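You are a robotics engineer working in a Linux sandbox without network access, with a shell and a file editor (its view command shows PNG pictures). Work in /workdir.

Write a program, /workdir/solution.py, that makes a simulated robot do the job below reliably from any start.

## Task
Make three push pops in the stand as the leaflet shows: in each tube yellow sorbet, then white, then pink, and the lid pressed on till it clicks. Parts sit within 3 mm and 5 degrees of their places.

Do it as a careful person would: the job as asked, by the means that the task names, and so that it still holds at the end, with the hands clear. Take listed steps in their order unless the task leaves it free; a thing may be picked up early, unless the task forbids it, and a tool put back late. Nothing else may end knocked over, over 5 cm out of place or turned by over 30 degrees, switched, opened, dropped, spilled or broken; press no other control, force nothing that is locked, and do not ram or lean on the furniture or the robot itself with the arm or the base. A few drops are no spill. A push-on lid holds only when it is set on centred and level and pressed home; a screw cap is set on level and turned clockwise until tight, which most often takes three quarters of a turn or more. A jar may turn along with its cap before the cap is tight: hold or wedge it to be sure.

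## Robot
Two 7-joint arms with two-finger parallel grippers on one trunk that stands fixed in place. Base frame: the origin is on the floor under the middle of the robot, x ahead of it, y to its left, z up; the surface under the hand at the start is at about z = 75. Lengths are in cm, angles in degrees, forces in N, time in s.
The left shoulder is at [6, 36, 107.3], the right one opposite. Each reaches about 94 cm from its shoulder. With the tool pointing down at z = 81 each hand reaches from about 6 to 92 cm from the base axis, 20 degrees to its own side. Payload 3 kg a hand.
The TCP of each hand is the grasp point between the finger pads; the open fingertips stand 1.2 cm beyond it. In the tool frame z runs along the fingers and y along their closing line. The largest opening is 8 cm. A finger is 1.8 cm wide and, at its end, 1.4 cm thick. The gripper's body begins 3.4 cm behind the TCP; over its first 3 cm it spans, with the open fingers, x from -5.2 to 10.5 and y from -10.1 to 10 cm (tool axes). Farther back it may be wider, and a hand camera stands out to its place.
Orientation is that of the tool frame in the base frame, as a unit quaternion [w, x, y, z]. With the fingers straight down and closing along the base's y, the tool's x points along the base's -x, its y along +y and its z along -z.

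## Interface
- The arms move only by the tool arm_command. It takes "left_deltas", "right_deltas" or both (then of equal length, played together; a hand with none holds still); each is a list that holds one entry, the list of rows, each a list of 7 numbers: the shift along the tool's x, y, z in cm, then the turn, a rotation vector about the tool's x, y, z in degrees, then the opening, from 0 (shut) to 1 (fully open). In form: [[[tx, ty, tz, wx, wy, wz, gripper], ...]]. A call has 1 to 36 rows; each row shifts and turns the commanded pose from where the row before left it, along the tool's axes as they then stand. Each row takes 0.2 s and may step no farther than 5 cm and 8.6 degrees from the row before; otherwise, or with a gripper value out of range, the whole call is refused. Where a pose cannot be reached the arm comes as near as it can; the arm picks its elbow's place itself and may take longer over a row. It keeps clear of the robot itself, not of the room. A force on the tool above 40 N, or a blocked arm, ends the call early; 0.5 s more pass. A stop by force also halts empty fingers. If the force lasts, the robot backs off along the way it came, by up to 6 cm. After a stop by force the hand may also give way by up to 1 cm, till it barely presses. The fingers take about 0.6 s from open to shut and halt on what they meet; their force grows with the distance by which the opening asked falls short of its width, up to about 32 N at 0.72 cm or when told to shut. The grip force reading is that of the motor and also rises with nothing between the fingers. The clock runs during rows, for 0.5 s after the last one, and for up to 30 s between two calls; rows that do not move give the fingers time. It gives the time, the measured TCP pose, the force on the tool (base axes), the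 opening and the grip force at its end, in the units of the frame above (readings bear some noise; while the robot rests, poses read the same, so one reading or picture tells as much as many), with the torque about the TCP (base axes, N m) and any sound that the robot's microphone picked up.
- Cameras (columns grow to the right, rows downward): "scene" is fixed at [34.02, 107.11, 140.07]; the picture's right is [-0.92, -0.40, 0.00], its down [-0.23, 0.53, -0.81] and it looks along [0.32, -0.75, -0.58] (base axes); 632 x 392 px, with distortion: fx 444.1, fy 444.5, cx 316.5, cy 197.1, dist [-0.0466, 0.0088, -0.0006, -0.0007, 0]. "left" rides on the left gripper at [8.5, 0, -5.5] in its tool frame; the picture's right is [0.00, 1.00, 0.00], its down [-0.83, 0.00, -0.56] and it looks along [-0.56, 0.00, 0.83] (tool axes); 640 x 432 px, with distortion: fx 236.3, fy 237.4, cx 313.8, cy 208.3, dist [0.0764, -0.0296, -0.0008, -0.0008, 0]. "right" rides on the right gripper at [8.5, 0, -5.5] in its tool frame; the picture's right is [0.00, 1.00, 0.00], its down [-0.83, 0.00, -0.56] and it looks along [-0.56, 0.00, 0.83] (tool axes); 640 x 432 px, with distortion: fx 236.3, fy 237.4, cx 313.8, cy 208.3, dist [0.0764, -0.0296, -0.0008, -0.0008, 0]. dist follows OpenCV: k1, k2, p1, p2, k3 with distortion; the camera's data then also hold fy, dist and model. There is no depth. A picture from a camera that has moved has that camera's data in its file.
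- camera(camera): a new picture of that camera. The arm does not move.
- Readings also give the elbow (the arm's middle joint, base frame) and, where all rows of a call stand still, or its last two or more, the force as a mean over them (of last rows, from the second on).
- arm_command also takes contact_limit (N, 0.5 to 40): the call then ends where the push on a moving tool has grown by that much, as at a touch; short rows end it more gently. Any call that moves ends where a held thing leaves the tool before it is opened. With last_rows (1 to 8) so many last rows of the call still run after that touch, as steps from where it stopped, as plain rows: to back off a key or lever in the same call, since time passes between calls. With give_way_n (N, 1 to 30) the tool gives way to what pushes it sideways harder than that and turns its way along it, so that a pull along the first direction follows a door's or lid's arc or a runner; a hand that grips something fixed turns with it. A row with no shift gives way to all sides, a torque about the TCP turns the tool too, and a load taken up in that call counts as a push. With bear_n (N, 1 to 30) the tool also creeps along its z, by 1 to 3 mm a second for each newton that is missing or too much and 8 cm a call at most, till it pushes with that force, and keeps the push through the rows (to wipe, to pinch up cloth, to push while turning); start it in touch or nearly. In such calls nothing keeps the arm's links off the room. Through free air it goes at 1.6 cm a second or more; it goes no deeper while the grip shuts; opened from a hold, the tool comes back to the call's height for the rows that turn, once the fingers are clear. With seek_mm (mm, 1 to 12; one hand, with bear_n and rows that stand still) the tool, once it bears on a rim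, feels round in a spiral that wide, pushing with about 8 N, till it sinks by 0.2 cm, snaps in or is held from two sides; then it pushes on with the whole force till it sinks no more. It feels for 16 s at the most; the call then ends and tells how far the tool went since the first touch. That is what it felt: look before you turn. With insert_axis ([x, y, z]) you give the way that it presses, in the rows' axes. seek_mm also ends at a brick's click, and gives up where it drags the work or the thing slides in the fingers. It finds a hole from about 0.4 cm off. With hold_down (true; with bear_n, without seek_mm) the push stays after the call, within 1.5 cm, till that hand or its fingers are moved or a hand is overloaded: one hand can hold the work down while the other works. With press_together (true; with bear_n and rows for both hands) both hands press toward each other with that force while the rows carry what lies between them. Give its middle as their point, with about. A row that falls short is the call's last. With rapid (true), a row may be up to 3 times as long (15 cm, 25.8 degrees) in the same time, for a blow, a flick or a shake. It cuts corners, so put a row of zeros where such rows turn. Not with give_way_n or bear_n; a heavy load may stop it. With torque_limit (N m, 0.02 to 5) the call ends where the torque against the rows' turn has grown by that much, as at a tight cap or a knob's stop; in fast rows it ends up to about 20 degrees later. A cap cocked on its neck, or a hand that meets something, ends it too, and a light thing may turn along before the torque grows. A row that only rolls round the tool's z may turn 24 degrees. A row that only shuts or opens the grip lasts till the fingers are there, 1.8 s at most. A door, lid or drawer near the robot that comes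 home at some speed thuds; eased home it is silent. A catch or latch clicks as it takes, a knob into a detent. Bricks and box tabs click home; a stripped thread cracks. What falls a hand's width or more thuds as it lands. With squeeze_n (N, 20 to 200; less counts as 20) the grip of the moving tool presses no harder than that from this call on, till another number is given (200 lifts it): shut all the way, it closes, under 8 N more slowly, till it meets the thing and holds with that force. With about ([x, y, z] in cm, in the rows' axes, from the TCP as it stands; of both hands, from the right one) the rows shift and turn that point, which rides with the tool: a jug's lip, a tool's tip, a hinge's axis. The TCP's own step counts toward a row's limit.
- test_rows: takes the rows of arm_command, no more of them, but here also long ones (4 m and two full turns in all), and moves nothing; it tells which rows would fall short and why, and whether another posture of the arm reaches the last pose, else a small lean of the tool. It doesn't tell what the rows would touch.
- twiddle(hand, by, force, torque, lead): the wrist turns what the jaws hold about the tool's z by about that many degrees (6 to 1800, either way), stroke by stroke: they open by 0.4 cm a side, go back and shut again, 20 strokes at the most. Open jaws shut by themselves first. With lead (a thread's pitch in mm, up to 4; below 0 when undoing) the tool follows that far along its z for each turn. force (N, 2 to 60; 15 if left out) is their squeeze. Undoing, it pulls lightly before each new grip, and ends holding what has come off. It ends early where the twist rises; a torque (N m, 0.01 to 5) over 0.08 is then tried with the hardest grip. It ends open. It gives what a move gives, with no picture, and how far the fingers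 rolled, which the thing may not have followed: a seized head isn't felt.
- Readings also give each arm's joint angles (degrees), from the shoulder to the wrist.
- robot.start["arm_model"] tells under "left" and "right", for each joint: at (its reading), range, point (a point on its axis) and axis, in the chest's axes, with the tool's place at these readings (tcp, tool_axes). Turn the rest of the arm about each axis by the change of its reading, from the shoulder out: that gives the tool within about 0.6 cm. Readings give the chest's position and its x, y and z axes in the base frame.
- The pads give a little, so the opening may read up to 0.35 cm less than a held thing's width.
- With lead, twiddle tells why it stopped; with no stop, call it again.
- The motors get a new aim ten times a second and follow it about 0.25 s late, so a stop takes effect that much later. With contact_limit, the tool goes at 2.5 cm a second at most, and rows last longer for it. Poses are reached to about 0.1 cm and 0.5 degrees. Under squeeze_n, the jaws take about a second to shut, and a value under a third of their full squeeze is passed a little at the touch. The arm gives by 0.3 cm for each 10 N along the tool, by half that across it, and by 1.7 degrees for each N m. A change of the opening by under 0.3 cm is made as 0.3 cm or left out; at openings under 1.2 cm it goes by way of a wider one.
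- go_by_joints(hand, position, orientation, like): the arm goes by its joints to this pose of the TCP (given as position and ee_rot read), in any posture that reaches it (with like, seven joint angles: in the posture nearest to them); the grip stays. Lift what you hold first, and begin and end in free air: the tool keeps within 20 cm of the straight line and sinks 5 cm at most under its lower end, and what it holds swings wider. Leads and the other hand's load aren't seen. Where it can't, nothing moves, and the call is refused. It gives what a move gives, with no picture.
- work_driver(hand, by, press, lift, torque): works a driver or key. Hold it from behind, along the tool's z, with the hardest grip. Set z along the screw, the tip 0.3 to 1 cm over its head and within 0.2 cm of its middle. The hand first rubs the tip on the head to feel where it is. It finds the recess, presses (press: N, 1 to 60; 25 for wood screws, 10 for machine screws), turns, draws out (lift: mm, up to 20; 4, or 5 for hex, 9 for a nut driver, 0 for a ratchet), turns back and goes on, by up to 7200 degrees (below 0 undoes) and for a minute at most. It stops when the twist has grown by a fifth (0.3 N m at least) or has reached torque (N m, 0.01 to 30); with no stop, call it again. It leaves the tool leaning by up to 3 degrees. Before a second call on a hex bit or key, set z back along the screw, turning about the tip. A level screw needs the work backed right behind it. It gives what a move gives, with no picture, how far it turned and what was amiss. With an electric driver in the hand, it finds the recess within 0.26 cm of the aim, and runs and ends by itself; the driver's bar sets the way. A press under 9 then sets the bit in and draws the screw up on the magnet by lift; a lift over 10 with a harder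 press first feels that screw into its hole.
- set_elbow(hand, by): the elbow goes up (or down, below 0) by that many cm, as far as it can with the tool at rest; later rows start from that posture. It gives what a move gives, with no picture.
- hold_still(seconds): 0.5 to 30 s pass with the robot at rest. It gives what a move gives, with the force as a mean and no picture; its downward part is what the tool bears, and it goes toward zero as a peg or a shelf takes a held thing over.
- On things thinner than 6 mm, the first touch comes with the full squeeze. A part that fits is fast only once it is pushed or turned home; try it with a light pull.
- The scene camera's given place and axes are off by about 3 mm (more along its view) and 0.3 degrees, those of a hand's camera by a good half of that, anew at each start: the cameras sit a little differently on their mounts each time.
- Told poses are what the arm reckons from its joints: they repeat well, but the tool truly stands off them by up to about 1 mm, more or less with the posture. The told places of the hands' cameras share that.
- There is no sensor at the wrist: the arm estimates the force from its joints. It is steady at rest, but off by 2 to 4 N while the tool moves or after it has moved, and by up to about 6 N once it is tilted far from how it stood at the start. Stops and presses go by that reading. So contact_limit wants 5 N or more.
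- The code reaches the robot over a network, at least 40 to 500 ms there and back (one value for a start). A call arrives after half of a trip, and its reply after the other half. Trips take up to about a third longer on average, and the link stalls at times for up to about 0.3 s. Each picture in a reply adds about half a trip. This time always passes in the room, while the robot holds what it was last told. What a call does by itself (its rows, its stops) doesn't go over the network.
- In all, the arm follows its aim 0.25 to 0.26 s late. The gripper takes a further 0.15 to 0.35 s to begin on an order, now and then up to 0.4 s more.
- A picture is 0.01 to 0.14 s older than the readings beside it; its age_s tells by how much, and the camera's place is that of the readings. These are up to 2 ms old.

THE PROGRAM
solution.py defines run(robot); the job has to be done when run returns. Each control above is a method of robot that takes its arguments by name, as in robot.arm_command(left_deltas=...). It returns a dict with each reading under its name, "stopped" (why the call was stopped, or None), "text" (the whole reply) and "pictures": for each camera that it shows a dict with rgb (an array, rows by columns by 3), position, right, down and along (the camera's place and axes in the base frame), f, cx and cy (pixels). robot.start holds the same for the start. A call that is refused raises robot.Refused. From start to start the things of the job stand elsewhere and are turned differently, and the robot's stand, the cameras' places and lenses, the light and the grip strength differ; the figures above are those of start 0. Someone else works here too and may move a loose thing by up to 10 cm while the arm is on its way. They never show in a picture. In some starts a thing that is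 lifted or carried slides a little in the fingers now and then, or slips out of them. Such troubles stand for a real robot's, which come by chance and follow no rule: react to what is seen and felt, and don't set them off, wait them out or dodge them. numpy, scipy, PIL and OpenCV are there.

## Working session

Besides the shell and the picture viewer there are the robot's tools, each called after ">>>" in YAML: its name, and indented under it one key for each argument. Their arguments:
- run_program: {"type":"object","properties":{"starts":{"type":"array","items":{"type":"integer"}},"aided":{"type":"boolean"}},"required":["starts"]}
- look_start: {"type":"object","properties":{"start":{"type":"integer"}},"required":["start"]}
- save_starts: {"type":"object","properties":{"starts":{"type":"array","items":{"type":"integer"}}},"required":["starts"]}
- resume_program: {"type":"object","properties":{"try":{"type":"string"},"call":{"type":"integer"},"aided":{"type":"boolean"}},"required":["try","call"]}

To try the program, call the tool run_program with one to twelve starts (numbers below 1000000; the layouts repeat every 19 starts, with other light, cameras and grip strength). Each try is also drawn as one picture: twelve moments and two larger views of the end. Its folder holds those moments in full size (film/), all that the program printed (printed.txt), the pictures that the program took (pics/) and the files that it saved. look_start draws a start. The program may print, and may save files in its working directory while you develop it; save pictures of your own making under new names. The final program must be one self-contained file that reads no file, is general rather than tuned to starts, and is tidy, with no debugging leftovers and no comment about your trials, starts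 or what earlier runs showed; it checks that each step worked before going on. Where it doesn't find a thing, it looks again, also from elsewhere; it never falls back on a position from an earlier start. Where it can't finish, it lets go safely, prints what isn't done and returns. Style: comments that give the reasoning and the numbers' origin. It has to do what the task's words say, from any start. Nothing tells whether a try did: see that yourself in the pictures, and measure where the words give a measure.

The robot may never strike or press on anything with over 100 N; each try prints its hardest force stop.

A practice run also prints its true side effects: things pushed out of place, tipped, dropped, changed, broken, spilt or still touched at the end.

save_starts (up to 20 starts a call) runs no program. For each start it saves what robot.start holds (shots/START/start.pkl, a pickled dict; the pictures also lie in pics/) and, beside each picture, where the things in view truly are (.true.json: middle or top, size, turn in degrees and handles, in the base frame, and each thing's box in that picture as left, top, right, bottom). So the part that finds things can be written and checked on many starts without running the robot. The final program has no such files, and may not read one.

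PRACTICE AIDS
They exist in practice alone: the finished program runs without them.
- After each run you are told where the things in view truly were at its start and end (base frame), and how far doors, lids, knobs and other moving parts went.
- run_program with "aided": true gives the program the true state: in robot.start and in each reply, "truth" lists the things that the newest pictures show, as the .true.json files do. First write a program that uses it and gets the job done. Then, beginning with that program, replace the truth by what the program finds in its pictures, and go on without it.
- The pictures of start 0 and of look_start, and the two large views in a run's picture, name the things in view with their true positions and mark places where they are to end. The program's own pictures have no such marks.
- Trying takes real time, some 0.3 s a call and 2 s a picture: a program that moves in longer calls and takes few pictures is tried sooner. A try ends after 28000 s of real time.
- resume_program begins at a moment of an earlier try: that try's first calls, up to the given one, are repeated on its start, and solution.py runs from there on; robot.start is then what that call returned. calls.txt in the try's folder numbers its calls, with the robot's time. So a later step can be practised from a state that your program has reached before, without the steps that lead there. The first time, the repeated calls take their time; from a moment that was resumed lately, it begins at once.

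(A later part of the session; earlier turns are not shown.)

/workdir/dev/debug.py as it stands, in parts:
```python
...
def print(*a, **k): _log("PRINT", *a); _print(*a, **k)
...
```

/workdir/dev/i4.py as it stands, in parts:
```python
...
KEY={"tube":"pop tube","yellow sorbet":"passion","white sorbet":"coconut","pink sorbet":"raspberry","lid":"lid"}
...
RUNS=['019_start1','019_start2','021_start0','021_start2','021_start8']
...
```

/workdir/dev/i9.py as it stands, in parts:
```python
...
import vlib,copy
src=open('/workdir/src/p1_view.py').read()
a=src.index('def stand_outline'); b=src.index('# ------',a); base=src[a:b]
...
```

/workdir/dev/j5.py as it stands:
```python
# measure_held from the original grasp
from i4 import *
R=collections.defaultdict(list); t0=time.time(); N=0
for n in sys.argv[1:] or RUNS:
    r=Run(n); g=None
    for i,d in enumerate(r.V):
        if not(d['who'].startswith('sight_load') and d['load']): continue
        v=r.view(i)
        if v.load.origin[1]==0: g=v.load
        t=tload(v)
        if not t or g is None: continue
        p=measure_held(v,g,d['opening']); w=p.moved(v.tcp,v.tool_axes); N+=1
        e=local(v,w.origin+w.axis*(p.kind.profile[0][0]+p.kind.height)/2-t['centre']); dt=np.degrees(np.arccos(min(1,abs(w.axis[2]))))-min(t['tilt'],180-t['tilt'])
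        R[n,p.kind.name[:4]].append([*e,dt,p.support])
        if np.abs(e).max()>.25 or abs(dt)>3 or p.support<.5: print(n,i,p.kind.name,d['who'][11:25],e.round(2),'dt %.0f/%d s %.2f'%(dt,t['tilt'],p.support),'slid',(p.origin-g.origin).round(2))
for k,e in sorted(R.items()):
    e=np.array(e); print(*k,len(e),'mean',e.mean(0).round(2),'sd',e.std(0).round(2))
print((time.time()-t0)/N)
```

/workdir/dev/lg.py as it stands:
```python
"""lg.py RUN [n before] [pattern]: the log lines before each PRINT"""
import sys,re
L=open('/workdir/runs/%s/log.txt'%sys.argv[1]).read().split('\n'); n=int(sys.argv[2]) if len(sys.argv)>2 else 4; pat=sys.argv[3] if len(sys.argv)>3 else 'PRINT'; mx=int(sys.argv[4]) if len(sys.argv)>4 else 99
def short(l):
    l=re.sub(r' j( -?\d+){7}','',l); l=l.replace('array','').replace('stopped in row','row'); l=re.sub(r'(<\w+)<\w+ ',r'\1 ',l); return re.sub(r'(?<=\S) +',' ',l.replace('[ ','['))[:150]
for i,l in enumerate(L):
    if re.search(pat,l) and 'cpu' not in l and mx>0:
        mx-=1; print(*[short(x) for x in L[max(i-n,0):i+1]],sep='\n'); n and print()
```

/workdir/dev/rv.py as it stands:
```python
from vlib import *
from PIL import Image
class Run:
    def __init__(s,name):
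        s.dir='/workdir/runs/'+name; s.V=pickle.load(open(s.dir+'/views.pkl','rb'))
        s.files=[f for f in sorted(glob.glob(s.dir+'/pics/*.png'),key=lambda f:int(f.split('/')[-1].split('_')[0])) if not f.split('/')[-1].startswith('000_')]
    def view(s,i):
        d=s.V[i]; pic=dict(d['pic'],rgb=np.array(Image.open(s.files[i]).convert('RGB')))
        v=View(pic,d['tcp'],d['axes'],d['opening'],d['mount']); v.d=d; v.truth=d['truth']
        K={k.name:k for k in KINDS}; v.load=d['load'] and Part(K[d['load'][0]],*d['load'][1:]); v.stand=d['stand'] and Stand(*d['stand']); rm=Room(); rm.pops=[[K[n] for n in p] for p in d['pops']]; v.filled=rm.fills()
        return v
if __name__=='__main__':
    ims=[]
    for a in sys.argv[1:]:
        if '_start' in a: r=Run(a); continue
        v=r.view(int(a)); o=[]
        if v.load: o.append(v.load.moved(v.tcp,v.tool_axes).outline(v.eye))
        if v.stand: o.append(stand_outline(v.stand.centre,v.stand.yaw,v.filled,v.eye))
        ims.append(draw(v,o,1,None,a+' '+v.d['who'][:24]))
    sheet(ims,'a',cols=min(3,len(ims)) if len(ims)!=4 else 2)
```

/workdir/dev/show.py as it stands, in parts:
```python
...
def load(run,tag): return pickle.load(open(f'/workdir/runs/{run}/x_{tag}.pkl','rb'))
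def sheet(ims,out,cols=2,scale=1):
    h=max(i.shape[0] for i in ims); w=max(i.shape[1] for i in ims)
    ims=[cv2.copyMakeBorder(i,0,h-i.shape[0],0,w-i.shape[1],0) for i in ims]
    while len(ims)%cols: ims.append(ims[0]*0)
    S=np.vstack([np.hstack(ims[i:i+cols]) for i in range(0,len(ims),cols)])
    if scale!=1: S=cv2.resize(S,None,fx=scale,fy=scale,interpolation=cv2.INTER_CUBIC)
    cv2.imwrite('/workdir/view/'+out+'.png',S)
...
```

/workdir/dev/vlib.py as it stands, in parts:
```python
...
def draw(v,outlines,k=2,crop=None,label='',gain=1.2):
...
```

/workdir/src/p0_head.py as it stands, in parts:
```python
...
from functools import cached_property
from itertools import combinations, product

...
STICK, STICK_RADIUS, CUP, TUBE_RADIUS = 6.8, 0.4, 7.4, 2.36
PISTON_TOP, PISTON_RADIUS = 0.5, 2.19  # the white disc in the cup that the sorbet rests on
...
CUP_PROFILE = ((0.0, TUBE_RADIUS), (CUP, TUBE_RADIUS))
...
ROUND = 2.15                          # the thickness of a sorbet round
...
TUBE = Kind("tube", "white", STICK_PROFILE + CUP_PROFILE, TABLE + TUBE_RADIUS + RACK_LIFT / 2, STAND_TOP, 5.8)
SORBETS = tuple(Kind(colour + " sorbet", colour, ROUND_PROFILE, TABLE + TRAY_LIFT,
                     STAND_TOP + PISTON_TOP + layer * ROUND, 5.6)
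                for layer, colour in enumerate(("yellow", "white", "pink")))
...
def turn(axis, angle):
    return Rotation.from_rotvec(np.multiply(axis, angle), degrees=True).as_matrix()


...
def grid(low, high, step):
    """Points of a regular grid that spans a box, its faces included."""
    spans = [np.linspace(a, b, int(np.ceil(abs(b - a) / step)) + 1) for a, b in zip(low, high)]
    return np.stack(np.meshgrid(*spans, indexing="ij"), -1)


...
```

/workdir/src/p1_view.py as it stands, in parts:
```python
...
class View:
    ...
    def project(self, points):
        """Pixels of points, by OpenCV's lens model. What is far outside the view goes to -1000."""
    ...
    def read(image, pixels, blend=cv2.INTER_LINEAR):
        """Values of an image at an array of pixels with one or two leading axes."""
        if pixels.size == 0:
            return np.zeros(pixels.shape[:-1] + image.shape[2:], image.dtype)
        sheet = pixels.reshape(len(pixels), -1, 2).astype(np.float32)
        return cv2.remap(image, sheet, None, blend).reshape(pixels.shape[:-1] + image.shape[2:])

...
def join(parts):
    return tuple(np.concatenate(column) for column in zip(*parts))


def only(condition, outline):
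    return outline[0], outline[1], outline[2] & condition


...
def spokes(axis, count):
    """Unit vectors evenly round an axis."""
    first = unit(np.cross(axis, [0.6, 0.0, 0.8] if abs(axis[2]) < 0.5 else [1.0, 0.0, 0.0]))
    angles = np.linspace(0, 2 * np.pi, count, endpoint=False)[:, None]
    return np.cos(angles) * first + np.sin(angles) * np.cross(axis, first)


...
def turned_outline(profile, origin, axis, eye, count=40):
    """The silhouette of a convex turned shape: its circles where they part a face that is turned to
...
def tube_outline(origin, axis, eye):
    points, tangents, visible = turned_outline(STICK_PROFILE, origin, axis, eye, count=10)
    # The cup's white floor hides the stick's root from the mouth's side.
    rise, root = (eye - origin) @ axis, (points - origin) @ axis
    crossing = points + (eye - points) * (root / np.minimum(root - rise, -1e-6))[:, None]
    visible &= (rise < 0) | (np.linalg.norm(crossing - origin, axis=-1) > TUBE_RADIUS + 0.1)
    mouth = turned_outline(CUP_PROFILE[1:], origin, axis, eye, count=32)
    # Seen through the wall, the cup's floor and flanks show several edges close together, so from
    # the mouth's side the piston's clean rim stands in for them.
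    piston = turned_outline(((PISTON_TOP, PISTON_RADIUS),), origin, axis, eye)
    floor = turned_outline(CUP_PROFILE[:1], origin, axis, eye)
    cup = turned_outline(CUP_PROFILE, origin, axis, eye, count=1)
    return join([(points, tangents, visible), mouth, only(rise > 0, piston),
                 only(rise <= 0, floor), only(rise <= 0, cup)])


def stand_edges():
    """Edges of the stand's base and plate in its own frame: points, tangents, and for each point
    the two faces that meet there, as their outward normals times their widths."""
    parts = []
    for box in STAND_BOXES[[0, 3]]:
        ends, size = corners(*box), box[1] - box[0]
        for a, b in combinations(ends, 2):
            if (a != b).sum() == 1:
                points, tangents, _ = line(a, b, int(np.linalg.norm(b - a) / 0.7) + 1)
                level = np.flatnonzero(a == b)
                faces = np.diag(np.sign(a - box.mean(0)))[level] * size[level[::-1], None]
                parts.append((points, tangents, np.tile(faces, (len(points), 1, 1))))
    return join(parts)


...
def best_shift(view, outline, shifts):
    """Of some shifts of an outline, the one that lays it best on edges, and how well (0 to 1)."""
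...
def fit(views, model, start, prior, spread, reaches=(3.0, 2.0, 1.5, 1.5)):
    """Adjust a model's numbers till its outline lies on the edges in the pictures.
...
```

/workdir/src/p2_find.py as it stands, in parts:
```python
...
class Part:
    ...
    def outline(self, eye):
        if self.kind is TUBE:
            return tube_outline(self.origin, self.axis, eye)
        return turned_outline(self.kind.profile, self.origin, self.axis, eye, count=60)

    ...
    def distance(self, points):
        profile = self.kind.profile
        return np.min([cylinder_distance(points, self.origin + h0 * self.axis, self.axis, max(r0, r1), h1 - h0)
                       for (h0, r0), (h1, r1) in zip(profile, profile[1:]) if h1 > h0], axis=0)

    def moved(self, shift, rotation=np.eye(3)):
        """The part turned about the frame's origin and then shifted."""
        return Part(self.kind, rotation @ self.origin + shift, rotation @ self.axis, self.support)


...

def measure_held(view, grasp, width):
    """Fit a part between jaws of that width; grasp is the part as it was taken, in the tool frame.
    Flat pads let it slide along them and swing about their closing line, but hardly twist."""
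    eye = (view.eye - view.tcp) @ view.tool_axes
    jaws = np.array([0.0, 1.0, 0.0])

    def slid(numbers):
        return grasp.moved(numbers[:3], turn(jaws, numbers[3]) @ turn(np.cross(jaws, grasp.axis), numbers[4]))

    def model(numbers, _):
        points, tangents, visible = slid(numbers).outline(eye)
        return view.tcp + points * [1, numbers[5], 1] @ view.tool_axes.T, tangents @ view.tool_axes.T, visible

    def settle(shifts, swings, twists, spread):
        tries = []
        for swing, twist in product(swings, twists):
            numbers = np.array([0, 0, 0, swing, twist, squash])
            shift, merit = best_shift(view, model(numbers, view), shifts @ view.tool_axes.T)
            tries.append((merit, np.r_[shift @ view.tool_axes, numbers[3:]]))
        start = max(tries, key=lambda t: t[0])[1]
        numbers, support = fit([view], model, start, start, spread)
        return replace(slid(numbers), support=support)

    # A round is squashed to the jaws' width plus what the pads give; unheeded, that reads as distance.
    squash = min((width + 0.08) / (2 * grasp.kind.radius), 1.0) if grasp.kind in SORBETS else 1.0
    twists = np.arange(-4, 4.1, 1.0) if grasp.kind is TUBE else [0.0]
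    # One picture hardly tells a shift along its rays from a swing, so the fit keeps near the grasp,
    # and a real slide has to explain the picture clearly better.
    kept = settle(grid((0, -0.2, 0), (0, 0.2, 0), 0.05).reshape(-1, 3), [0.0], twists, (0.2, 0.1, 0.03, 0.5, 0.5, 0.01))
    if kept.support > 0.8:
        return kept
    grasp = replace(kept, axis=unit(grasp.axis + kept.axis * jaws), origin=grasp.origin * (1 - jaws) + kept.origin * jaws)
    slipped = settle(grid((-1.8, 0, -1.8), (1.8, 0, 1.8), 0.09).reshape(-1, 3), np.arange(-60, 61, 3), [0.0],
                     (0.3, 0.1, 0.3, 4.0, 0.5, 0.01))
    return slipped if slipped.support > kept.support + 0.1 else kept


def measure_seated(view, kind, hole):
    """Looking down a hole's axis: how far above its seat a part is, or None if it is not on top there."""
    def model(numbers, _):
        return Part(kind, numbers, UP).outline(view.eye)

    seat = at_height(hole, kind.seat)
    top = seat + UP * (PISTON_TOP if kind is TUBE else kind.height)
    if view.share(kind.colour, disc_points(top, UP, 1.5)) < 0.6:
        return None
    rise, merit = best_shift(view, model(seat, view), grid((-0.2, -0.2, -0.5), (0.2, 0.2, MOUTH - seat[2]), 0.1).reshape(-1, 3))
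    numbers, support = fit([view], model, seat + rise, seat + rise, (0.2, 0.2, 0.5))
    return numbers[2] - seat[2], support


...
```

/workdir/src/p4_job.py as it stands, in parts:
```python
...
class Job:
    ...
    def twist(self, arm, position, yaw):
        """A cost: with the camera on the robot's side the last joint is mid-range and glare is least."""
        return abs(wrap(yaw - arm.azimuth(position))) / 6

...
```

View /workdir/view/a.png

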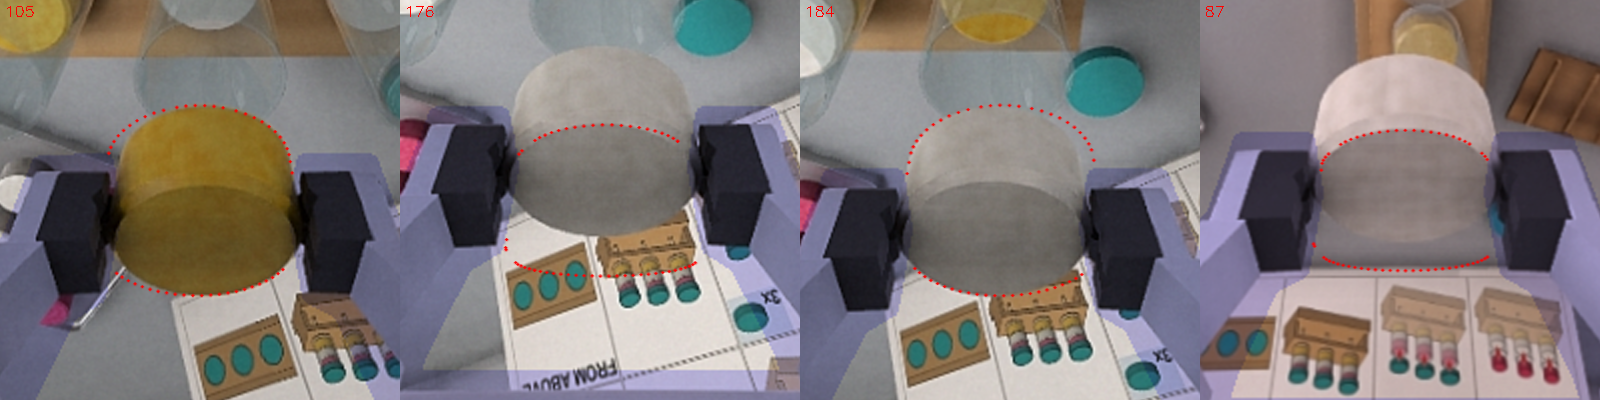

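```bash
cd /workdir && python3 - <<'E'
p='src/p2_find.py'; s=open(p).read()
a=s.index('def measure_held'); b=s.index('def measure_seated')
s=s[:a]+'''def measure_held(view, grasp, width):
    """Fit a part between jaws of that width; grasp is the part as it was taken, in the tool frame.
    Flat pads let it slide along them and swing about their closing line, but hardly twist."""
    kind, eye, jaws = grasp.kind, (view.eye - view.tcp) @ view.tool_axes, np.array([0.0, 1.0, 0.0])
    # A round is squashed to the jaws' width plus what the pads give; unheeded, that reads as distance.
    squash = min((width + 0.08) / (2 * kind.radius), 1.0) if kind in SORBETS else 1.0

    def slid(numbers):
        return grasp.moved(numbers[:3], turn(jaws, numbers[3]) @ turn(np.cross(jaws, grasp.axis), numbers[4]))

    def model(numbers, _):
        part = slid(numbers)
        points, tangents, visible = part.outline(eye)
        if kind in SORBETS and CREASE:
            top = only((eye - part.origin) @ part.axis > ROUND, turned_outline(kind.profile[-1:], part.origin, part.axis, eye, 60))
            points, tangents, visible = join([(points, tangents, visible & ((points - part.origin) @ part.axis < ROUND - 0.1)), top])
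        return view.tcp + points * [1, numbers[5], 1] @ view.tool_axes.T, tangents @ view.tool_axes.T, visible

    def settle(shifts, swing, twist, spread):
        numbers = np.array([0, 0, 0, swing, twist, squash])
        numbers[:3] = best_shift(view, model(numbers, view), shifts @ view.tool_axes.T)[0] @ view.tool_axes
        numbers, support = fit([view], model, numbers, numbers, spread)
        return replace(slid(numbers), support=support)

    # One picture hardly tells a shift along its rays from a swing, so the fit keeps near the grasp,
    # and a real slide has to explain the picture clearly better.
    twists = (-3.0, -1.5, 0.0, 1.5, 3.0) if kind is TUBE else (0.0,)
    kept = max((settle(np.zeros((1, 3)), 0.0, twist, (0.2, 0.2, 0.03, 0.5, 1.0, 0.01)) for twist in twists),
               key=lambda part: part.support)
    if kept.support > 0.85:
        return kept
    shifts = grid((-1.5, 0, -1.5), (1.5, 0, 1.5), 0.08).reshape(-1, 3)
    tries = [(-0.1 - 0.002 * abs(swing), settle(shifts, swing, 0.0, (0.3, 0.2, 0.3, 3.0, 1.0, 0.01)))
             for swing in np.arange(-60, 61, 5)]
    return max([(0.0, kept), *tries], key=lambda t: t[0] + t[1].support)[1]


'''+s[b:]
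open(p,'w').write(s)
p='src/p0_head.py'; s=open(p).read()
s=s.replace("import combinations, product","import combinations")
open(p,'w').write(s)
p='dev/j5.py'; s=open(p).read()
s=s.replace("R=coll","import vlib,os; vlib.CREASE=int(os.environ['C']); R=coll").replace("or p.support<.5:","or p.support<.4:").replace("if not t or g is None: continue","if not t or g is None or np.linalg.norm(t['centre']-v.tcp)>9: continue")
open(p,'w').write(s)
E
cd dev; (C=0 python3 j5.py > /tmp/c0 &  C=1 python3 j5.py > /tmp/c1; wait); cat /tmp/c0; echo; grep -v -e tube -e lid /tmp/c1
```

```text
021_start0 13 tube regrasp_tube<f [ 0.07 -0.08  0.03] dt -0/90 s 0.33 slid [ 0.02 -0.05 -0.04]
021_start0 233 pink sorbet put_round<put [0.16 0.05 0.02] dt -3/29 s 0.89 slid [0.14 0.03 0.05]
021_start2 23 tube sight_stand<co [-0.81 -0.02  0.57] dt -6/33 s 0.76 slid [ 0.65 -0.02 -0.86]
021_start2 29 tube regrasp_tube<f [0.05 0.13 0.26] dt 1/89 s 0.74 slid [0.06 0.07 0.01]
021_start2 131 lid take<fetch [-0.27  0.11  0.15] dt 1/0 s 0.92 slid [ 0.09 -0.01  0.05]
021_start2 145 lid sight_stand<co [-0.27  0.07  0.09] dt 1/0 s 0.94 slid [-0.05 -0.01  0.01]
021_start0 pink 21 mean [ 0.06 -0.    0.01 -0.56  0.92] sd [0.06 0.03 0.04 1.07 0.05]
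021_start0 tube 24 mean [ 0.03 -0.    0.09  0.14  0.64] sd [0.04 0.04 0.06 0.39 0.11]
021_start0 whit 25 mean [ 0.06 -0.02  0.02  0.37  0.79] sd [0.05 0.03 0.05 0.84 0.05]
021_start0 yell 21 mean [ 0.09 -0.01 -0.01  0.02  0.93] sd [0.05 0.03 0.06 0.68 0.04]
021_start2 lid 9 mean [-0.19  0.07  0.08  0.23  0.94] sd [0.05 0.03 0.04 0.51 0.01]
021_start2 pink 12 mean [-0.07  0.02  0.03 -0.1   0.92] sd [0.04 0.07 0.03 0.25 0.04]
021_start2 tube 18 mean [-0.09  0.06  0.07 -0.16  0.65] sd [0.2  0.09 0.17 1.53 0.1 ]
021_start2 whit 13 mean [-0.08  0.02  0.06  0.36  0.84] sd [0.04 0.06 0.03 0.46 0.09]
021_start2 yell 12 mean [-0.06  0.02  0.04  0.17  0.9 ] sd [0.04 0.06 0.03 0.39 0.06]
021_start8 lid 6 mean [-0.07 -0.02  0.06  0.1   0.9 ] sd [0.03 0.03 0.03 0.34 0.04]
021_start8 pink 12 mean [-0.01 -0.01  0.01  0.21  0.92] sd [0.03 0.02 0.03 0.18 0.05]
021_start8 tube 18 mean [-0.03 -0.01  0.04  0.04  0.63] sd [0.05 0.03 0.07 0.34 0.06]
021_start8 whit 12 mean [-0.05 -0.01  0.05  0.26  0.86] sd [0.04 0.03 0.03 0.1  0.08]
021_start8 yell 12 mean [-0.02  0.    0.01 -0.04  0.9 ] sd [0.03 0.04 0.03 0.32 0.04]
0.5110780538514603

021_start0 pink 21 mean [ 0.06 -0.01  0.02 -0.23  0.87] sd [0.06 0.04 0.08 9.84 0.06]
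021_start0 whit 25 mean [ 0.05 -0.02  0.03  0.15  0.8 ] sd [0.03 0.03 0.03 0.34 0.04]
021_start0 yell 21 mean [ 0.07 -0.01  0.01  0.13  0.89] sd [0.04 0.03 0.04 0.28 0.03]
021_start2 pink 12 mean [-0.07  0.02  0.03 -0.03  0.84] sd [0.04 0.07 0.03 0.28 0.04]
021_start2 whit 13 mean [-0.09  0.02  0.07  0.24  0.81] sd [0.04 0.06 0.02 0.25 0.06]
021_start2 yell 12 mean [-0.06  0.02  0.04  0.18  0.84] sd [0.04 0.06 0.03 0.35 0.05]
021_start8 pink 12 mean [-0.01 -0.    0.01  0.22  0.88] sd [0.03 0.02 0.03 0.19 0.03]
021_start8 whit 12 mean [-0.05 -0.01  0.05  0.26  0.86] sd [0.04 0.03 0.03 0.07 0.06]
021_start8 yell 12 mean [-0.02  0.    0.01  0.02  0.89] sd [0.03 0.04 0.03 0.31 0.04]
0.625777118150578
```

```bash
cd /workdir && python3 - <<'E'
p='src/p2_find.py'; s=open(p).read()
a=s.index("        part = slid(numbers)\n        points, tangents, visible = part.outline(eye)"); b=s.index("        return view.tcp + points * [1, numbers[5], 1]")
s=s[:a]+"        points, tangents, visible = slid(numbers).outline(eye)\n"+s[b:]
open(p,'w').write(s)
E
cd dev; sed -i "s/import vlib,os; vlib.CREASE=int(os.environ\['C'\]); //" j5.py; cat > j7.py <<'E'
from i4 import *
ims=[]
for a in sys.argv[1:]:
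    if '_start' in a: r=Run(a); continue
    i=int(a); j=i
    while not(r.V[j]['load'] and r.V[j]['load'][1][1]==0): j-=1
    g=r.view(j).load; v=r.view(i); p=measure_held(v,g,v.d['opening']).moved(v.tcp,v.tool_axes)
    c=v.project(p.origin+p.axis*.5); k=4
    im=cv2.resize(np.clip(v.picture['rgb'][:,:,::-1]*1.3,0,255).astype(np.uint8),None,fx=k,fy=k,interpolation=cv2.INTER_CUBIC); im0=im.copy()
    for (h,rr),col in (((PISTON_TOP,PISTON_RADIUS),(0,0,255)),((0,TUBE_RADIUS),(0,255,0))):
        for u in v.project(p.origin+h*p.axis+rr*spokes(p.axis,30)): cv2.circle(im,tuple(np.round((u+.5)*k*16-8).astype(int)),24,col,-1,cv2.LINE_AA,4)
    ims.append(np.vstack([cv2.getRectSubPix(x,(480,260),tuple((c+.5)*k)) for x in (im0,im)]))
sheet(ims,'a',cols=4)
E
python3 j7.py 021_start0 15 021_start8 15 021_start2 15 23
```

```text
(no output)
```

View /workdir/view/a.png

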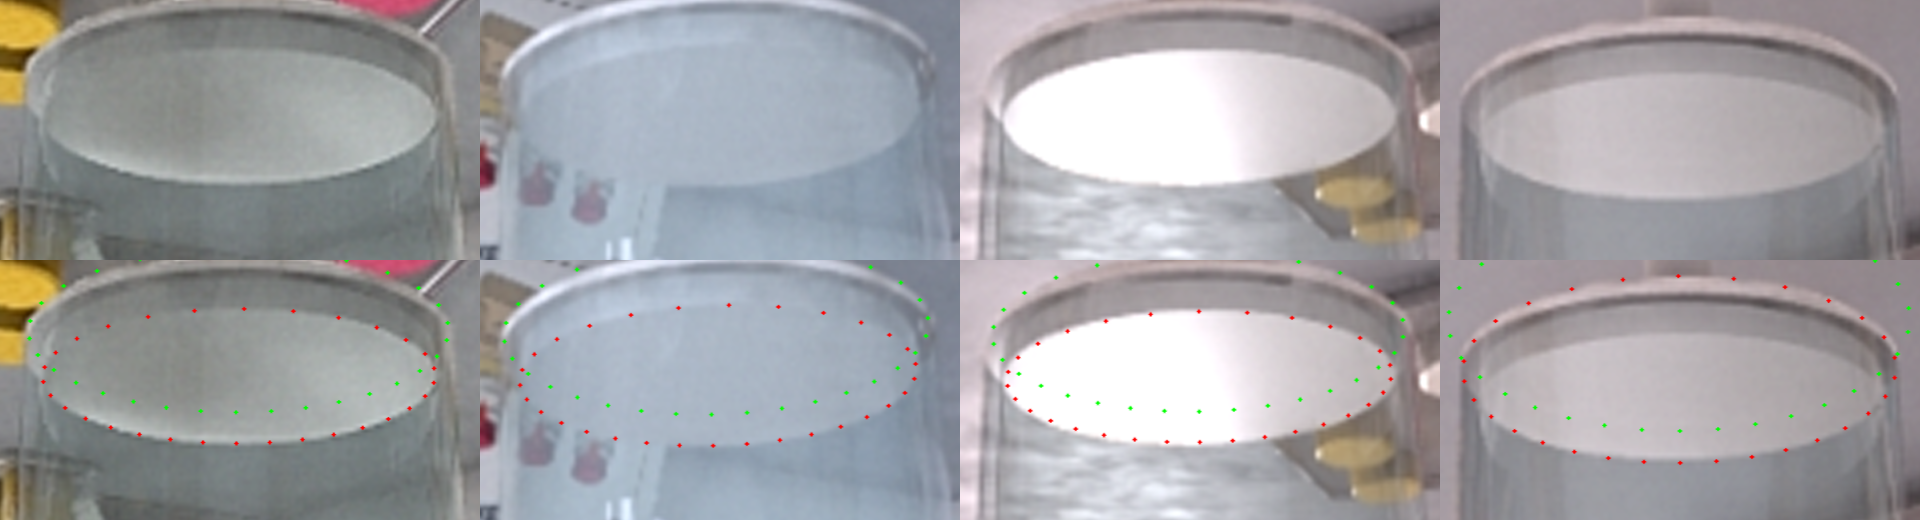

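```bash
cd /workdir/dev; cat > j8.py <<'E'
from i4 import *
R=collections.defaultdict(list)
for n in RUNS[2:]:
    r=Run(n)
    for i,d in enumerate(r.V):
        if not(d['who'].startswith('sight_load') and d['load'] and d['load'][0]=='tube'): continue
        v=r.view(i)
        if v.load.origin[1]==0: g=v.load
        p=measure_held(v,g,d['opening']).moved(v.tcp,v.tool_axes)
        if (v.eye-p.origin)@p.axis<0 or p.support<.6: continue
        def model(x,_):
            P,T,vis=turned_outline(((x[0],x[1]),(5,x[1]+1e-6)),p.origin,p.axis,v.eye,60); return P[:60],T[:60],vis[:60]
        x,s=fit([v],model,[0.03,2.38],[0.03,2.38],[.2,.2]); R[n].append([*x,s])
for k,e in R.items(): print(k,len(e),np.median(e,0),np.std(e,0))
E
python3 j8.py
```

```text
021_start0 9 [0.012 2.316 0.723] [0.056 0.043 0.152]
021_start2 8 [0.006 2.331 0.72 ] [0.036 0.055 0.248]
021_start8 9 [0.062 2.402 0.927] [0.035 0.047 0.062]
```

```bash
cd /workdir && python3 - <<'E'
p='src/p1_view.py'; s=open(p).read()
a=s.index("    # Seen through the wall, the cup's floor"); b=s.index("def stand_edges")
s=s[:a]+'''    # From the mouth's side the flanks are faint, and the piston hides the far half of the floor's rim.
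    piston = turned_outline(((PISTON_TOP, PISTON_RADIUS),), origin, axis, eye)
    floor = turned_outline(CUP_PROFILE[:1], origin, axis, eye)
    near = ((eye - floor[0]) * (floor[0] - origin)).sum(-1) > 0
    cup = turned_outline(CUP_PROFILE, origin, axis, eye, count=1)
    return join([(points, tangents, visible), mouth, only(rise > 0, piston),
                 only(near | (rise <= 0), floor), only(rise <= 0, cup)])


'''+s[b:]
open(p,'w').write(s)
E
cd dev; python3 j5.py | grep tube
```

```text
021_start0 13 tube regrasp_tube<f [ 0.08 -0.08  0.02] dt -0/90 s 0.39 slid [ 0.   -0.05 -0.03]
021_start2 29 tube regrasp_tube<f [0.05 0.13 0.26] dt 1/89 s 0.74 slid [0.06 0.07 0.01]
021_start0 tube 24 mean [ 0.05 -0.01  0.09  0.23  0.63] sd [0.05 0.04 0.07 0.49 0.11]
021_start2 tube 18 mean [-0.02  0.06  0.02  0.07  0.65] sd [0.09 0.09 0.13 0.63 0.07]
021_start8 tube 18 mean [-0.01 -0.01  0.03  0.01  0.64] sd [0.07 0.03 0.07 0.45 0.07]
```

```bash
cd /workdir/dev; cat > j9.py <<'E'
# slides of held things by the truth
from i4 import *
for n in sys.argv[1:]:
    r=Run(n); last=None
    for i,d in enumerate(r.V):
        if not d['load']: last=None; continue
        T=[t for t in d['truth'] or [] if KEY[d['load'][0]] in t['name']]
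        if not T: continue
        t=min(T,key=lambda t:np.linalg.norm(t['centre']-d['tcp'])); c=(t['centre']-d['tcp'])@d['axes']
        if np.linalg.norm(c)>9: continue
        if last is not None and np.linalg.norm(c-last[0])>.22: print(n,i,d['load'][0][:6],d['who'][:26],'slid',(c-last[0]).round(2),'down',(-d['axes'][2]).round(2),'w',d['opening'],'dt %.0f'%(d['t']-last[1]),'tilt',t['tilt'])
        last=c,d['t']
E
python3 j9.py 019_start1 019_start2 021_start0 021_start2 021_start8; python3 lg.py 021_start2 4 'held thing' 2 | tail -12
```

```text
019_start1 13 tube regrasp_tube<fetch<add slid [ 0.1  -0.08  3.49] down [-0.74 -0.    0.67] w 4.71 dt 10 tilt 90
019_start1 20 tube regrasp_tube<fetch<add slid [0.13 0.09 3.54] down [-0.74 -0.    0.67] w 4.71 dt 10 tilt 90
019_start1 27 tube regrasp_tube<fetch<add slid [-0.02 -0.06  3.33] down [-0.74 -0.    0.67] w 4.71 dt 11 tilt 89
019_start2 12 tube regrasp_tube<fetch<add slid [0.02 0.01 0.34] down [0. 0. 1.] w 4.64 dt 4 tilt 85
019_start2 13 tube regrasp_tube<fetch<add slid [-0.02 -0.    3.15] down [-0.75  0.    0.67] w 4.72 dt 10 tilt 89
019_start2 20 tube regrasp_tube<fetch<add slid [0.2  0.01 3.23] down [-0.74  0.01  0.67] w 4.72 dt 10 tilt 90
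019_start2 27 tube regrasp_tube<fetch<add slid [-0.01 -0.01  3.59] down [-0.75  0.    0.66] w 4.72 dt 10 tilt 89
021_start0 13 tube sight_load<regrasp_tube<fe slid [-0.09 -0.04  3.63] down [-0.74 -0.    0.67] w 4.71 dt 11 tilt 90
021_start0 21 tube sight_load<regrasp_tube<fe slid [-0.08 -0.09  3.76] down [-0.74  0.    0.67] w 4.71 dt 12 tilt 89
021_start0 28 tube sight_load<regrasp_tube<fe slid [ 0.03 -0.    0.29] down [0. 0. 1.] w 4.68 dt 4 tilt 87
021_start0 29 tube sight_load<regrasp_tube<fe slid [0.18 0.08 3.44] down [-0.74 -0.    0.67] w 4.71 dt 12 tilt 90
021_start0 57 tube sight_load<regrasp_tube<fe slid [0.17 0.23 3.41] down [-0.74 -0.    0.67] w 4.71 dt 11 tilt 89
021_start0 155 white  look<survey<recover slid [-0.04  0.03  0.32] down [-0.17 -0.    0.99] w 4.11 dt 4 tilt 9
021_start0 159 white  look<survey<recover slid [0.04 0.07 0.32] down [-0.17  0.01  0.99] w 4.11 dt 6 tilt 9
021_start0 178 white  look<survey<recover slid [-0.1   0.08  0.2 ] down [-0.17 -0.    0.99] w 4.17 dt 3 tilt 10
021_start0 182 white  look<survey<recover slid [-0.16  0.07  0.16] down [-0.17  0.    0.99] w 4.14 dt 3 tilt 9
021_start0 233 pink s sight_load<put_round<put slid [-0.14 -0.03  0.21] down [0.11 0.   0.99] w 3.96 dt 4 tilt 29
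021_start0 260 pink s sight_load<put_round<put slid [ 0.11 -0.06  0.22] down [ 0.86 -0.    0.51] w 3.93 dt 3 tilt 14
021_start2 13 tube sight_load<regrasp_tube<fe slid [ 0.   -0.08  3.56] down [-0.74 -0.    0.67] w 4.72 dt 10 tilt 89
021_start2 14 tube sight_load<sight_stand<com slid [-0.16  0.2   0.05] down [0.17 0.   0.98] w 4.72 dt 5 tilt 31
021_start2 30 tube sight_load<regrasp_tube<fe slid [0.3  0.11 3.29] down [-0.74  0.    0.67] w 4.75 dt 10 tilt 89
021_start2 31 tube sight_load<sight_stand<com slid [-0.28  0.06 -0.04] down [ 0.17 -0.    0.99] w 4.75 dt 8 tilt 32
021_start2 46 tube sight_load<regrasp_tube<fe slid [ 0.16 -0.04  3.36] down [-0.74 -0.01  0.67] w 4.72 dt 10 tilt 89
021_start2 81 white  look<survey<recover slid [0.05 0.08 0.52] down [-0.17  0.    0.98] w 4.1 dt 7 tilt 11
021_start2 109 pink s sight_load<sight_stand<com slid [ 0.06  0.21 -0.06] down [-0.07  0.    1.  ] w 3.92 dt 4 tilt 4
021_start8 13 tube sight_load<regrasp_tube<fe slid [ 0.11 -0.34  3.39] down [-0.74  0.    0.67] w 4.75 dt 12 tilt 90
021_start8 16 tube look<survey<recover slid [0.03 0.22 0.07] down [-0.17 -0.    0.99] w 4.72 dt 11 tilt 52
021_start8 30 tube sight_load<regrasp_tube<fe slid [ 0.06 -0.1   3.57] down [-0.74  0.    0.67] w 4.69 dt 12 tilt 90
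021_start8 44 tube sight_load<regrasp_tube<fe slid [0.28 0.02 3.76] down [-0.74  0.    0.67] w 4.69 dt 11 tilt 90
 374.0 play set_opening<close_on 1 [62.7, 0.13, 77.58] F [0.3, 0.7, 2.6] w 5.65 0.0 
 375.1 play set_opening<close_on 1 [62.7, 0.13, 77.58] F [0.3, 0.7, 2.6] w 4.1 2.6 
 376.7 LOOK 80 sight_load<take [62.72 0.22 84.65] yaw -30 lean 0
 376.7 held white sorbet [0.03 -0.01 2.19] ax -0.1 d [-0.07 -0.01 0.01] s 0.85 err [-0.01 0.12 0.04] tilt 0
 378.9 play go<start 11 [58.12, 22.81, 91.84] F [1.2, 0.4, 1.8] w 4.1 1.9 row 8 (left hand): the held thing left the tool; 

 375.1 play set_opening<close_on 1 [62.7, 0.13, 77.58] F [0.3, 0.7, 2.6] w 4.1 2.6 
 376.7 LOOK 80 sight_load<take [62.72 0.22 84.65] yaw -30 lean 0
 376.7 held white sorbet [0.03 -0.01 2.19] ax -0.1 d [-0.07 -0.01 0.01] s 0.85 err [-0.01 0.12 0.04] tilt 0
 378.9 play go<start 11 [58.12, 22.81, 91.84] F [1.2, 0.4, 1.8] w 4.1 1.9 row 8 (left hand): the held thing left the tool; 
 378.9 PRINT white sorbet for place 2: the left arm stopped: row 8 (left hand): the held thing left the tool; the commanded pose is now the measured o
```

```bash
cd /workdir; for r in 0 2 8; do grep -h 'seated' runs/021_start$r/log.txt | grep -v None | sed -E 's/.*seated ([a-z]+)( sorbet)? (\[[^]]*\]) err \[ *[^ ]+ +[^ ]+ +([^] ]+) *\].*/\1\3\4/' | tr -s ' ' | tr '\n' ' '; echo; done; grep -h 'seated' runs/021_start*/log.txt | grep -c None; cd dev; python3 - <<'E'
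from i4 import *
ims=[]
for n,ks in (('021_start2',None),):
    r=Run(n); idx=[i for i,d in enumerate(r.V) if d['who'].startswith('in_place')]
    print(idx)
    for i in (idx[1],idx[4],idx[7],idx[11],idx[-2],idx[-1]): ims.append(draw(r.view(i),[],1,(320,300),str(i))[:])
sheet([draw(r.view(i),[],1,None,str(i))[60:400,160:480] for i in (idx[1],idx[4],idx[7],idx[11],idx[-2],idx[-1])],'a',cols=6)
E
```

```text
tube[0.21 0.8 ]0. tube[0.23 0.75]0. tube[0.22 0.74]0. yellow[-0.06 0.88]-0.03 yellow[-0.16 0.78]-0.03 yellow[-0.09 0.86]-0.03 white[-0.04 0.92]0.03 white[-0. 0.95]0.03 white[-0. 0.91]0.03 pink[-0.02 0.86]-0.03 pink[-0.01 0.92]-0.03 
tube[0.25 0.75]0. tube[0.32 0.74]0. tube[0.24 0.72]0. yellow[0.05 0.95]-0.03 yellow[-0.1 0.96]-0.03 yellow[-0.01 0.96]-0.03 white[0.03 0.97]0.03 white[0.05 0.97]0.03 white[-0.01 0.97]0.03 pink[-0.05 0.86]-0.03 pink[-0.03 0.87]-0.03 pink[-0.05 0.9 ]-0.03 lid[0.09 0.96]-0.05 lid[0.17 0.92]-0.05 lid[0.11 0.91]-0.05 
tube[0.11 0.75]0. tube[0.13 0.78]0. tube[0.15 0.76]0. yellow[-0.09 0.94]-0.03 yellow[-0.06 0.94]-0.03 yellow[-0.11 0.93]-0.03 white[-0.01 0.98]0.03 white[-0. 0.97]0.03 white[-0. 0.97]0.03 pink[-0.08 0.91]-0.03 pink[-0.03 0.83]-0.03 pink[-0.05 0.91]-0.03 lid[0.17 0.93]-0.05 lid[0.14 0.94]-0.05 
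13
[25, 33, 41, 49, 56, 63, 70, 77, 91, 98, 105, 112, 119, 128, 134, 140, 146]Traceback (most recent call last):
  File "<stdin>", line 6, in <module>
  File "/workdir/dev/vlib.py", line 16, in draw
    a=np.concatenate(al); c=((a.min(0)+a.max(0))/2 if len(a) else np.array([320,216]))*k
ValueError: need at least one array to concatenate
```

View /workdir/view/a.png

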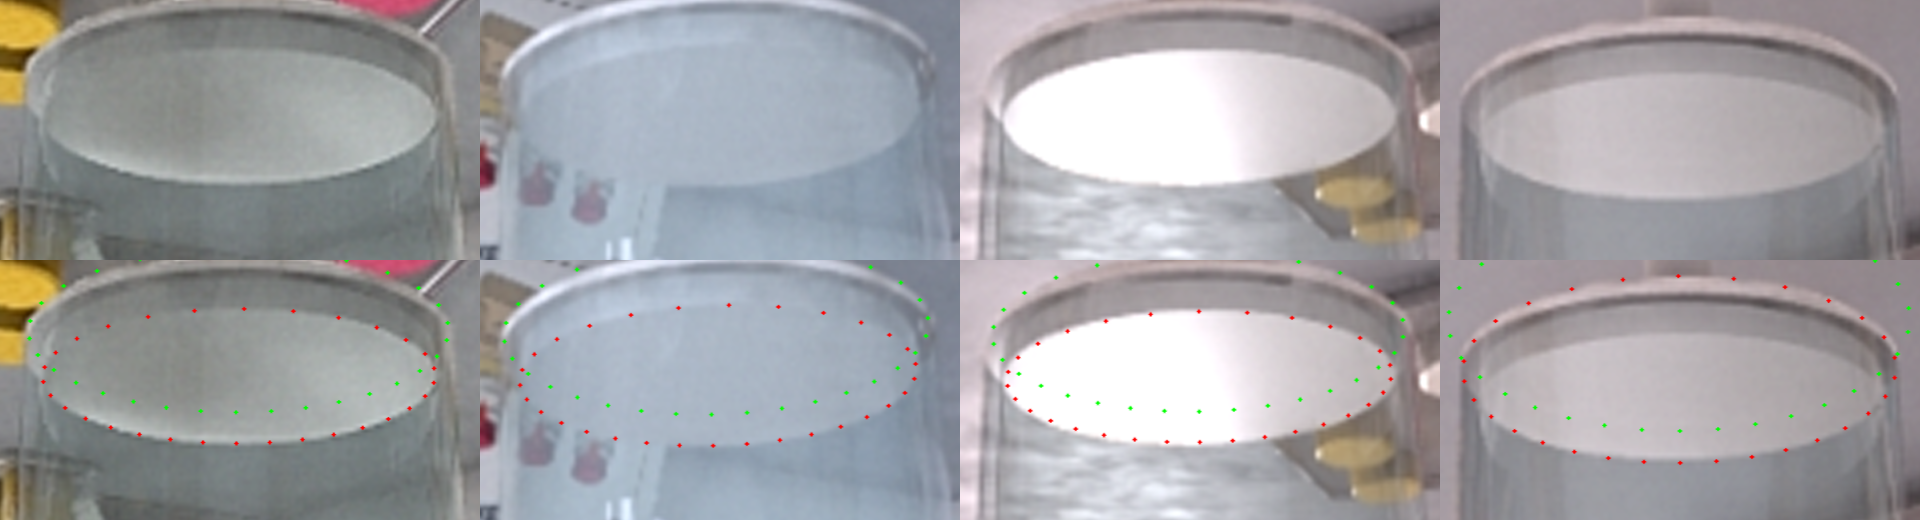

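```bash
cd /workdir; grep -h -B2 -A2 'play feel<press' runs/021_start[28]/log.txt | grep -v -e 'stand \[' -e '^--' | cut -c1-190 | sed 's/stopped in row/row/; s/ (left hand): the force on the tool changed//' | head -20; grep -h 'held lid' runs/021_start[28]/log.txt | tail -3; grep -h 'close_on' runs/021_start[028]/log.txt | awk '{for(i=1;i<=NF;i++) if($i=="w" && $(i+1)<4.4) printf "%s/%s ", $(i+1), $(i+2)}'
```

```text
 567.4   play go<come_to_mouth<put_lid 1 [47.71, 35.9, 91.87] F [0.1, -0.3, 2.5] w 5.22 33.2  
 572.4   play feel<press<put_lid 22 [47.83, 35.91, 90.52] F [1.1, -2.5, 2.7] w 5.22 32.7 row 22 snap
 573.1   play go<press<put_lid 1 [47.77, 35.86, 90.7] F [2.4, -0.8, -1.0] w 5.22 31.9  
 574.4   play set_opening<let_go<put 1 [47.73, 35.82, 90.74] F [0.1, -0.8, 0.4] w 7.02 0.0  
 592.2   play go<come_to_mouth<put_lid 1 [55.06, 35.93, 91.76] F [0.0, -0.7, 1.7] w 5.22 32.9  
 597.2   play feel<press<put_lid 22 [55.2, 36.03, 90.44] F [-0.9, 0.1, 4.2] w 5.22 32.9 row 22 snap
 598.0   play go<press<put_lid 1 [55.12, 35.97, 90.61] F [0.5, 0.2, 0.5] w 5.22 32.9  
 598.9   play set_opening<let_go<put 1 [55.11, 35.98, 90.71] F [-0.8, -0.1, 2.5] w 7.02 0.0  
 616.3   play go<come_to_mouth<put_lid 1 [62.49, 35.91, 91.8] F [0.7, -0.2, 2.1] w 5.26 32.9  
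 621.3   play feel<press<put_lid 22 [62.64, 35.92, 90.38] F [-2.1, 1.4, 25.9] w 5.29 32.4  snap
 622.0   play go<press<put_lid 1 [62.64, 35.91, 90.38] F [-0.2, 1.5, 19.2] w 5.26 32.9  
 623.6   play set_opening<let_go<put 1 [62.63, 35.9, 90.38] F [0.9, -0.3, 1.9] w 6.98 0.0  
 606.9   play go<come_to_mouth<put_lid 1 [55.16, 33.47, 92.26] F [-2.3, -0.4, 1.1] w 5.25 25.9  
 612.3   play feel<press<put_lid 22 [55.32, 33.41, 90.86] F [-1.8, 0.5, 3.5] w 5.25 25.2 row 22 snap
 613.2   play go<press<put_lid 1 [55.18, 33.5, 91.0] F [-1.4, 0.8, -1.5] w 5.25 25.6  
 614.5   play set_opening<let_go<put 1 [55.13, 33.41, 91.12] F [-1.6, -0.4, 0.7] w 7.03 0.1  
 634.8   play go<come_to_mouth<put_lid 1 [54.97, 25.88, 91.65] F [-0.9, 0.6, 1.9] w 5.28 26.1  
 639.9   play feel<press<put_lid 22 [55.09, 25.8, 90.26] F [-6.0, 2.6, 27.6] w 5.25 25.7  snap
 640.9   play go<press<put_lid 1 [55.09, 25.82, 90.26] F [-2.6, 0.2, 19.9] w 5.25 25.6  
 642.8   play set_opening<let_go<put 1 [55.09, 25.81, 90.26] F [-0.1, -0.1, 1.1] w 7.06 0.1  
 627.9    held lid [-0.33 -0.04  1.23] ax -0.7 d [-0.04 -0.04 -0.02] s 0.92 err [-0.12 -0.07  0.02] tilt 0
 631.4    held lid [-0.28  0.03  1.23] ax -0.6 d [0.05 0.06 0.  ] s 0.94 err [-0.08 -0.03  0.06] tilt 1
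 633.2    held lid [-0.31  0.04  1.24] ax -0.5 d [-0.03  0.01  0.01] s 0.94 err [-0.02 -0.02  0.02] tilt 1
4.14/0.5 3.99/4.9 4.14/1.3 4.14/0.6 4.11/1.8 4.14/0.6 3.99/4.4 4.14/1.5 4.17/0.4 4.14/2.8 4.17/0.4 4.14/2.4 4.17/2.2 4.17/0.9 4.17/3.0 4.17/0.2 4.11/1.0 4.14/0.5 3.96/3.1 4.17/0.1 4.11/0.9 4.02/0.1 4.02/0.0 4.02/0.2 3.96/1.3 4.14/1.0 3.78/20.4 4.1/0.5 4.0/4.8 4.1/1.9 4.14/1.1 4.14/0.6 4.1/2.6 4.14/1.0 4.14/0.1 4.14/0.2 4.07/0.5 3.92/4.3 4.14/0.3 4.14/0.0 4.07/0.7 3.92/4.4 4.14/0.2 4.07/0.9 3.96/4.6 4.12/1.0 4.03/4.0 4.03/4.2 4.06/24.1 4.06/24.4 4.16/2.6 4.12/0.7 3.99/3.9 4.12/0.8 3.99/3.2 4.12/1.5 
```

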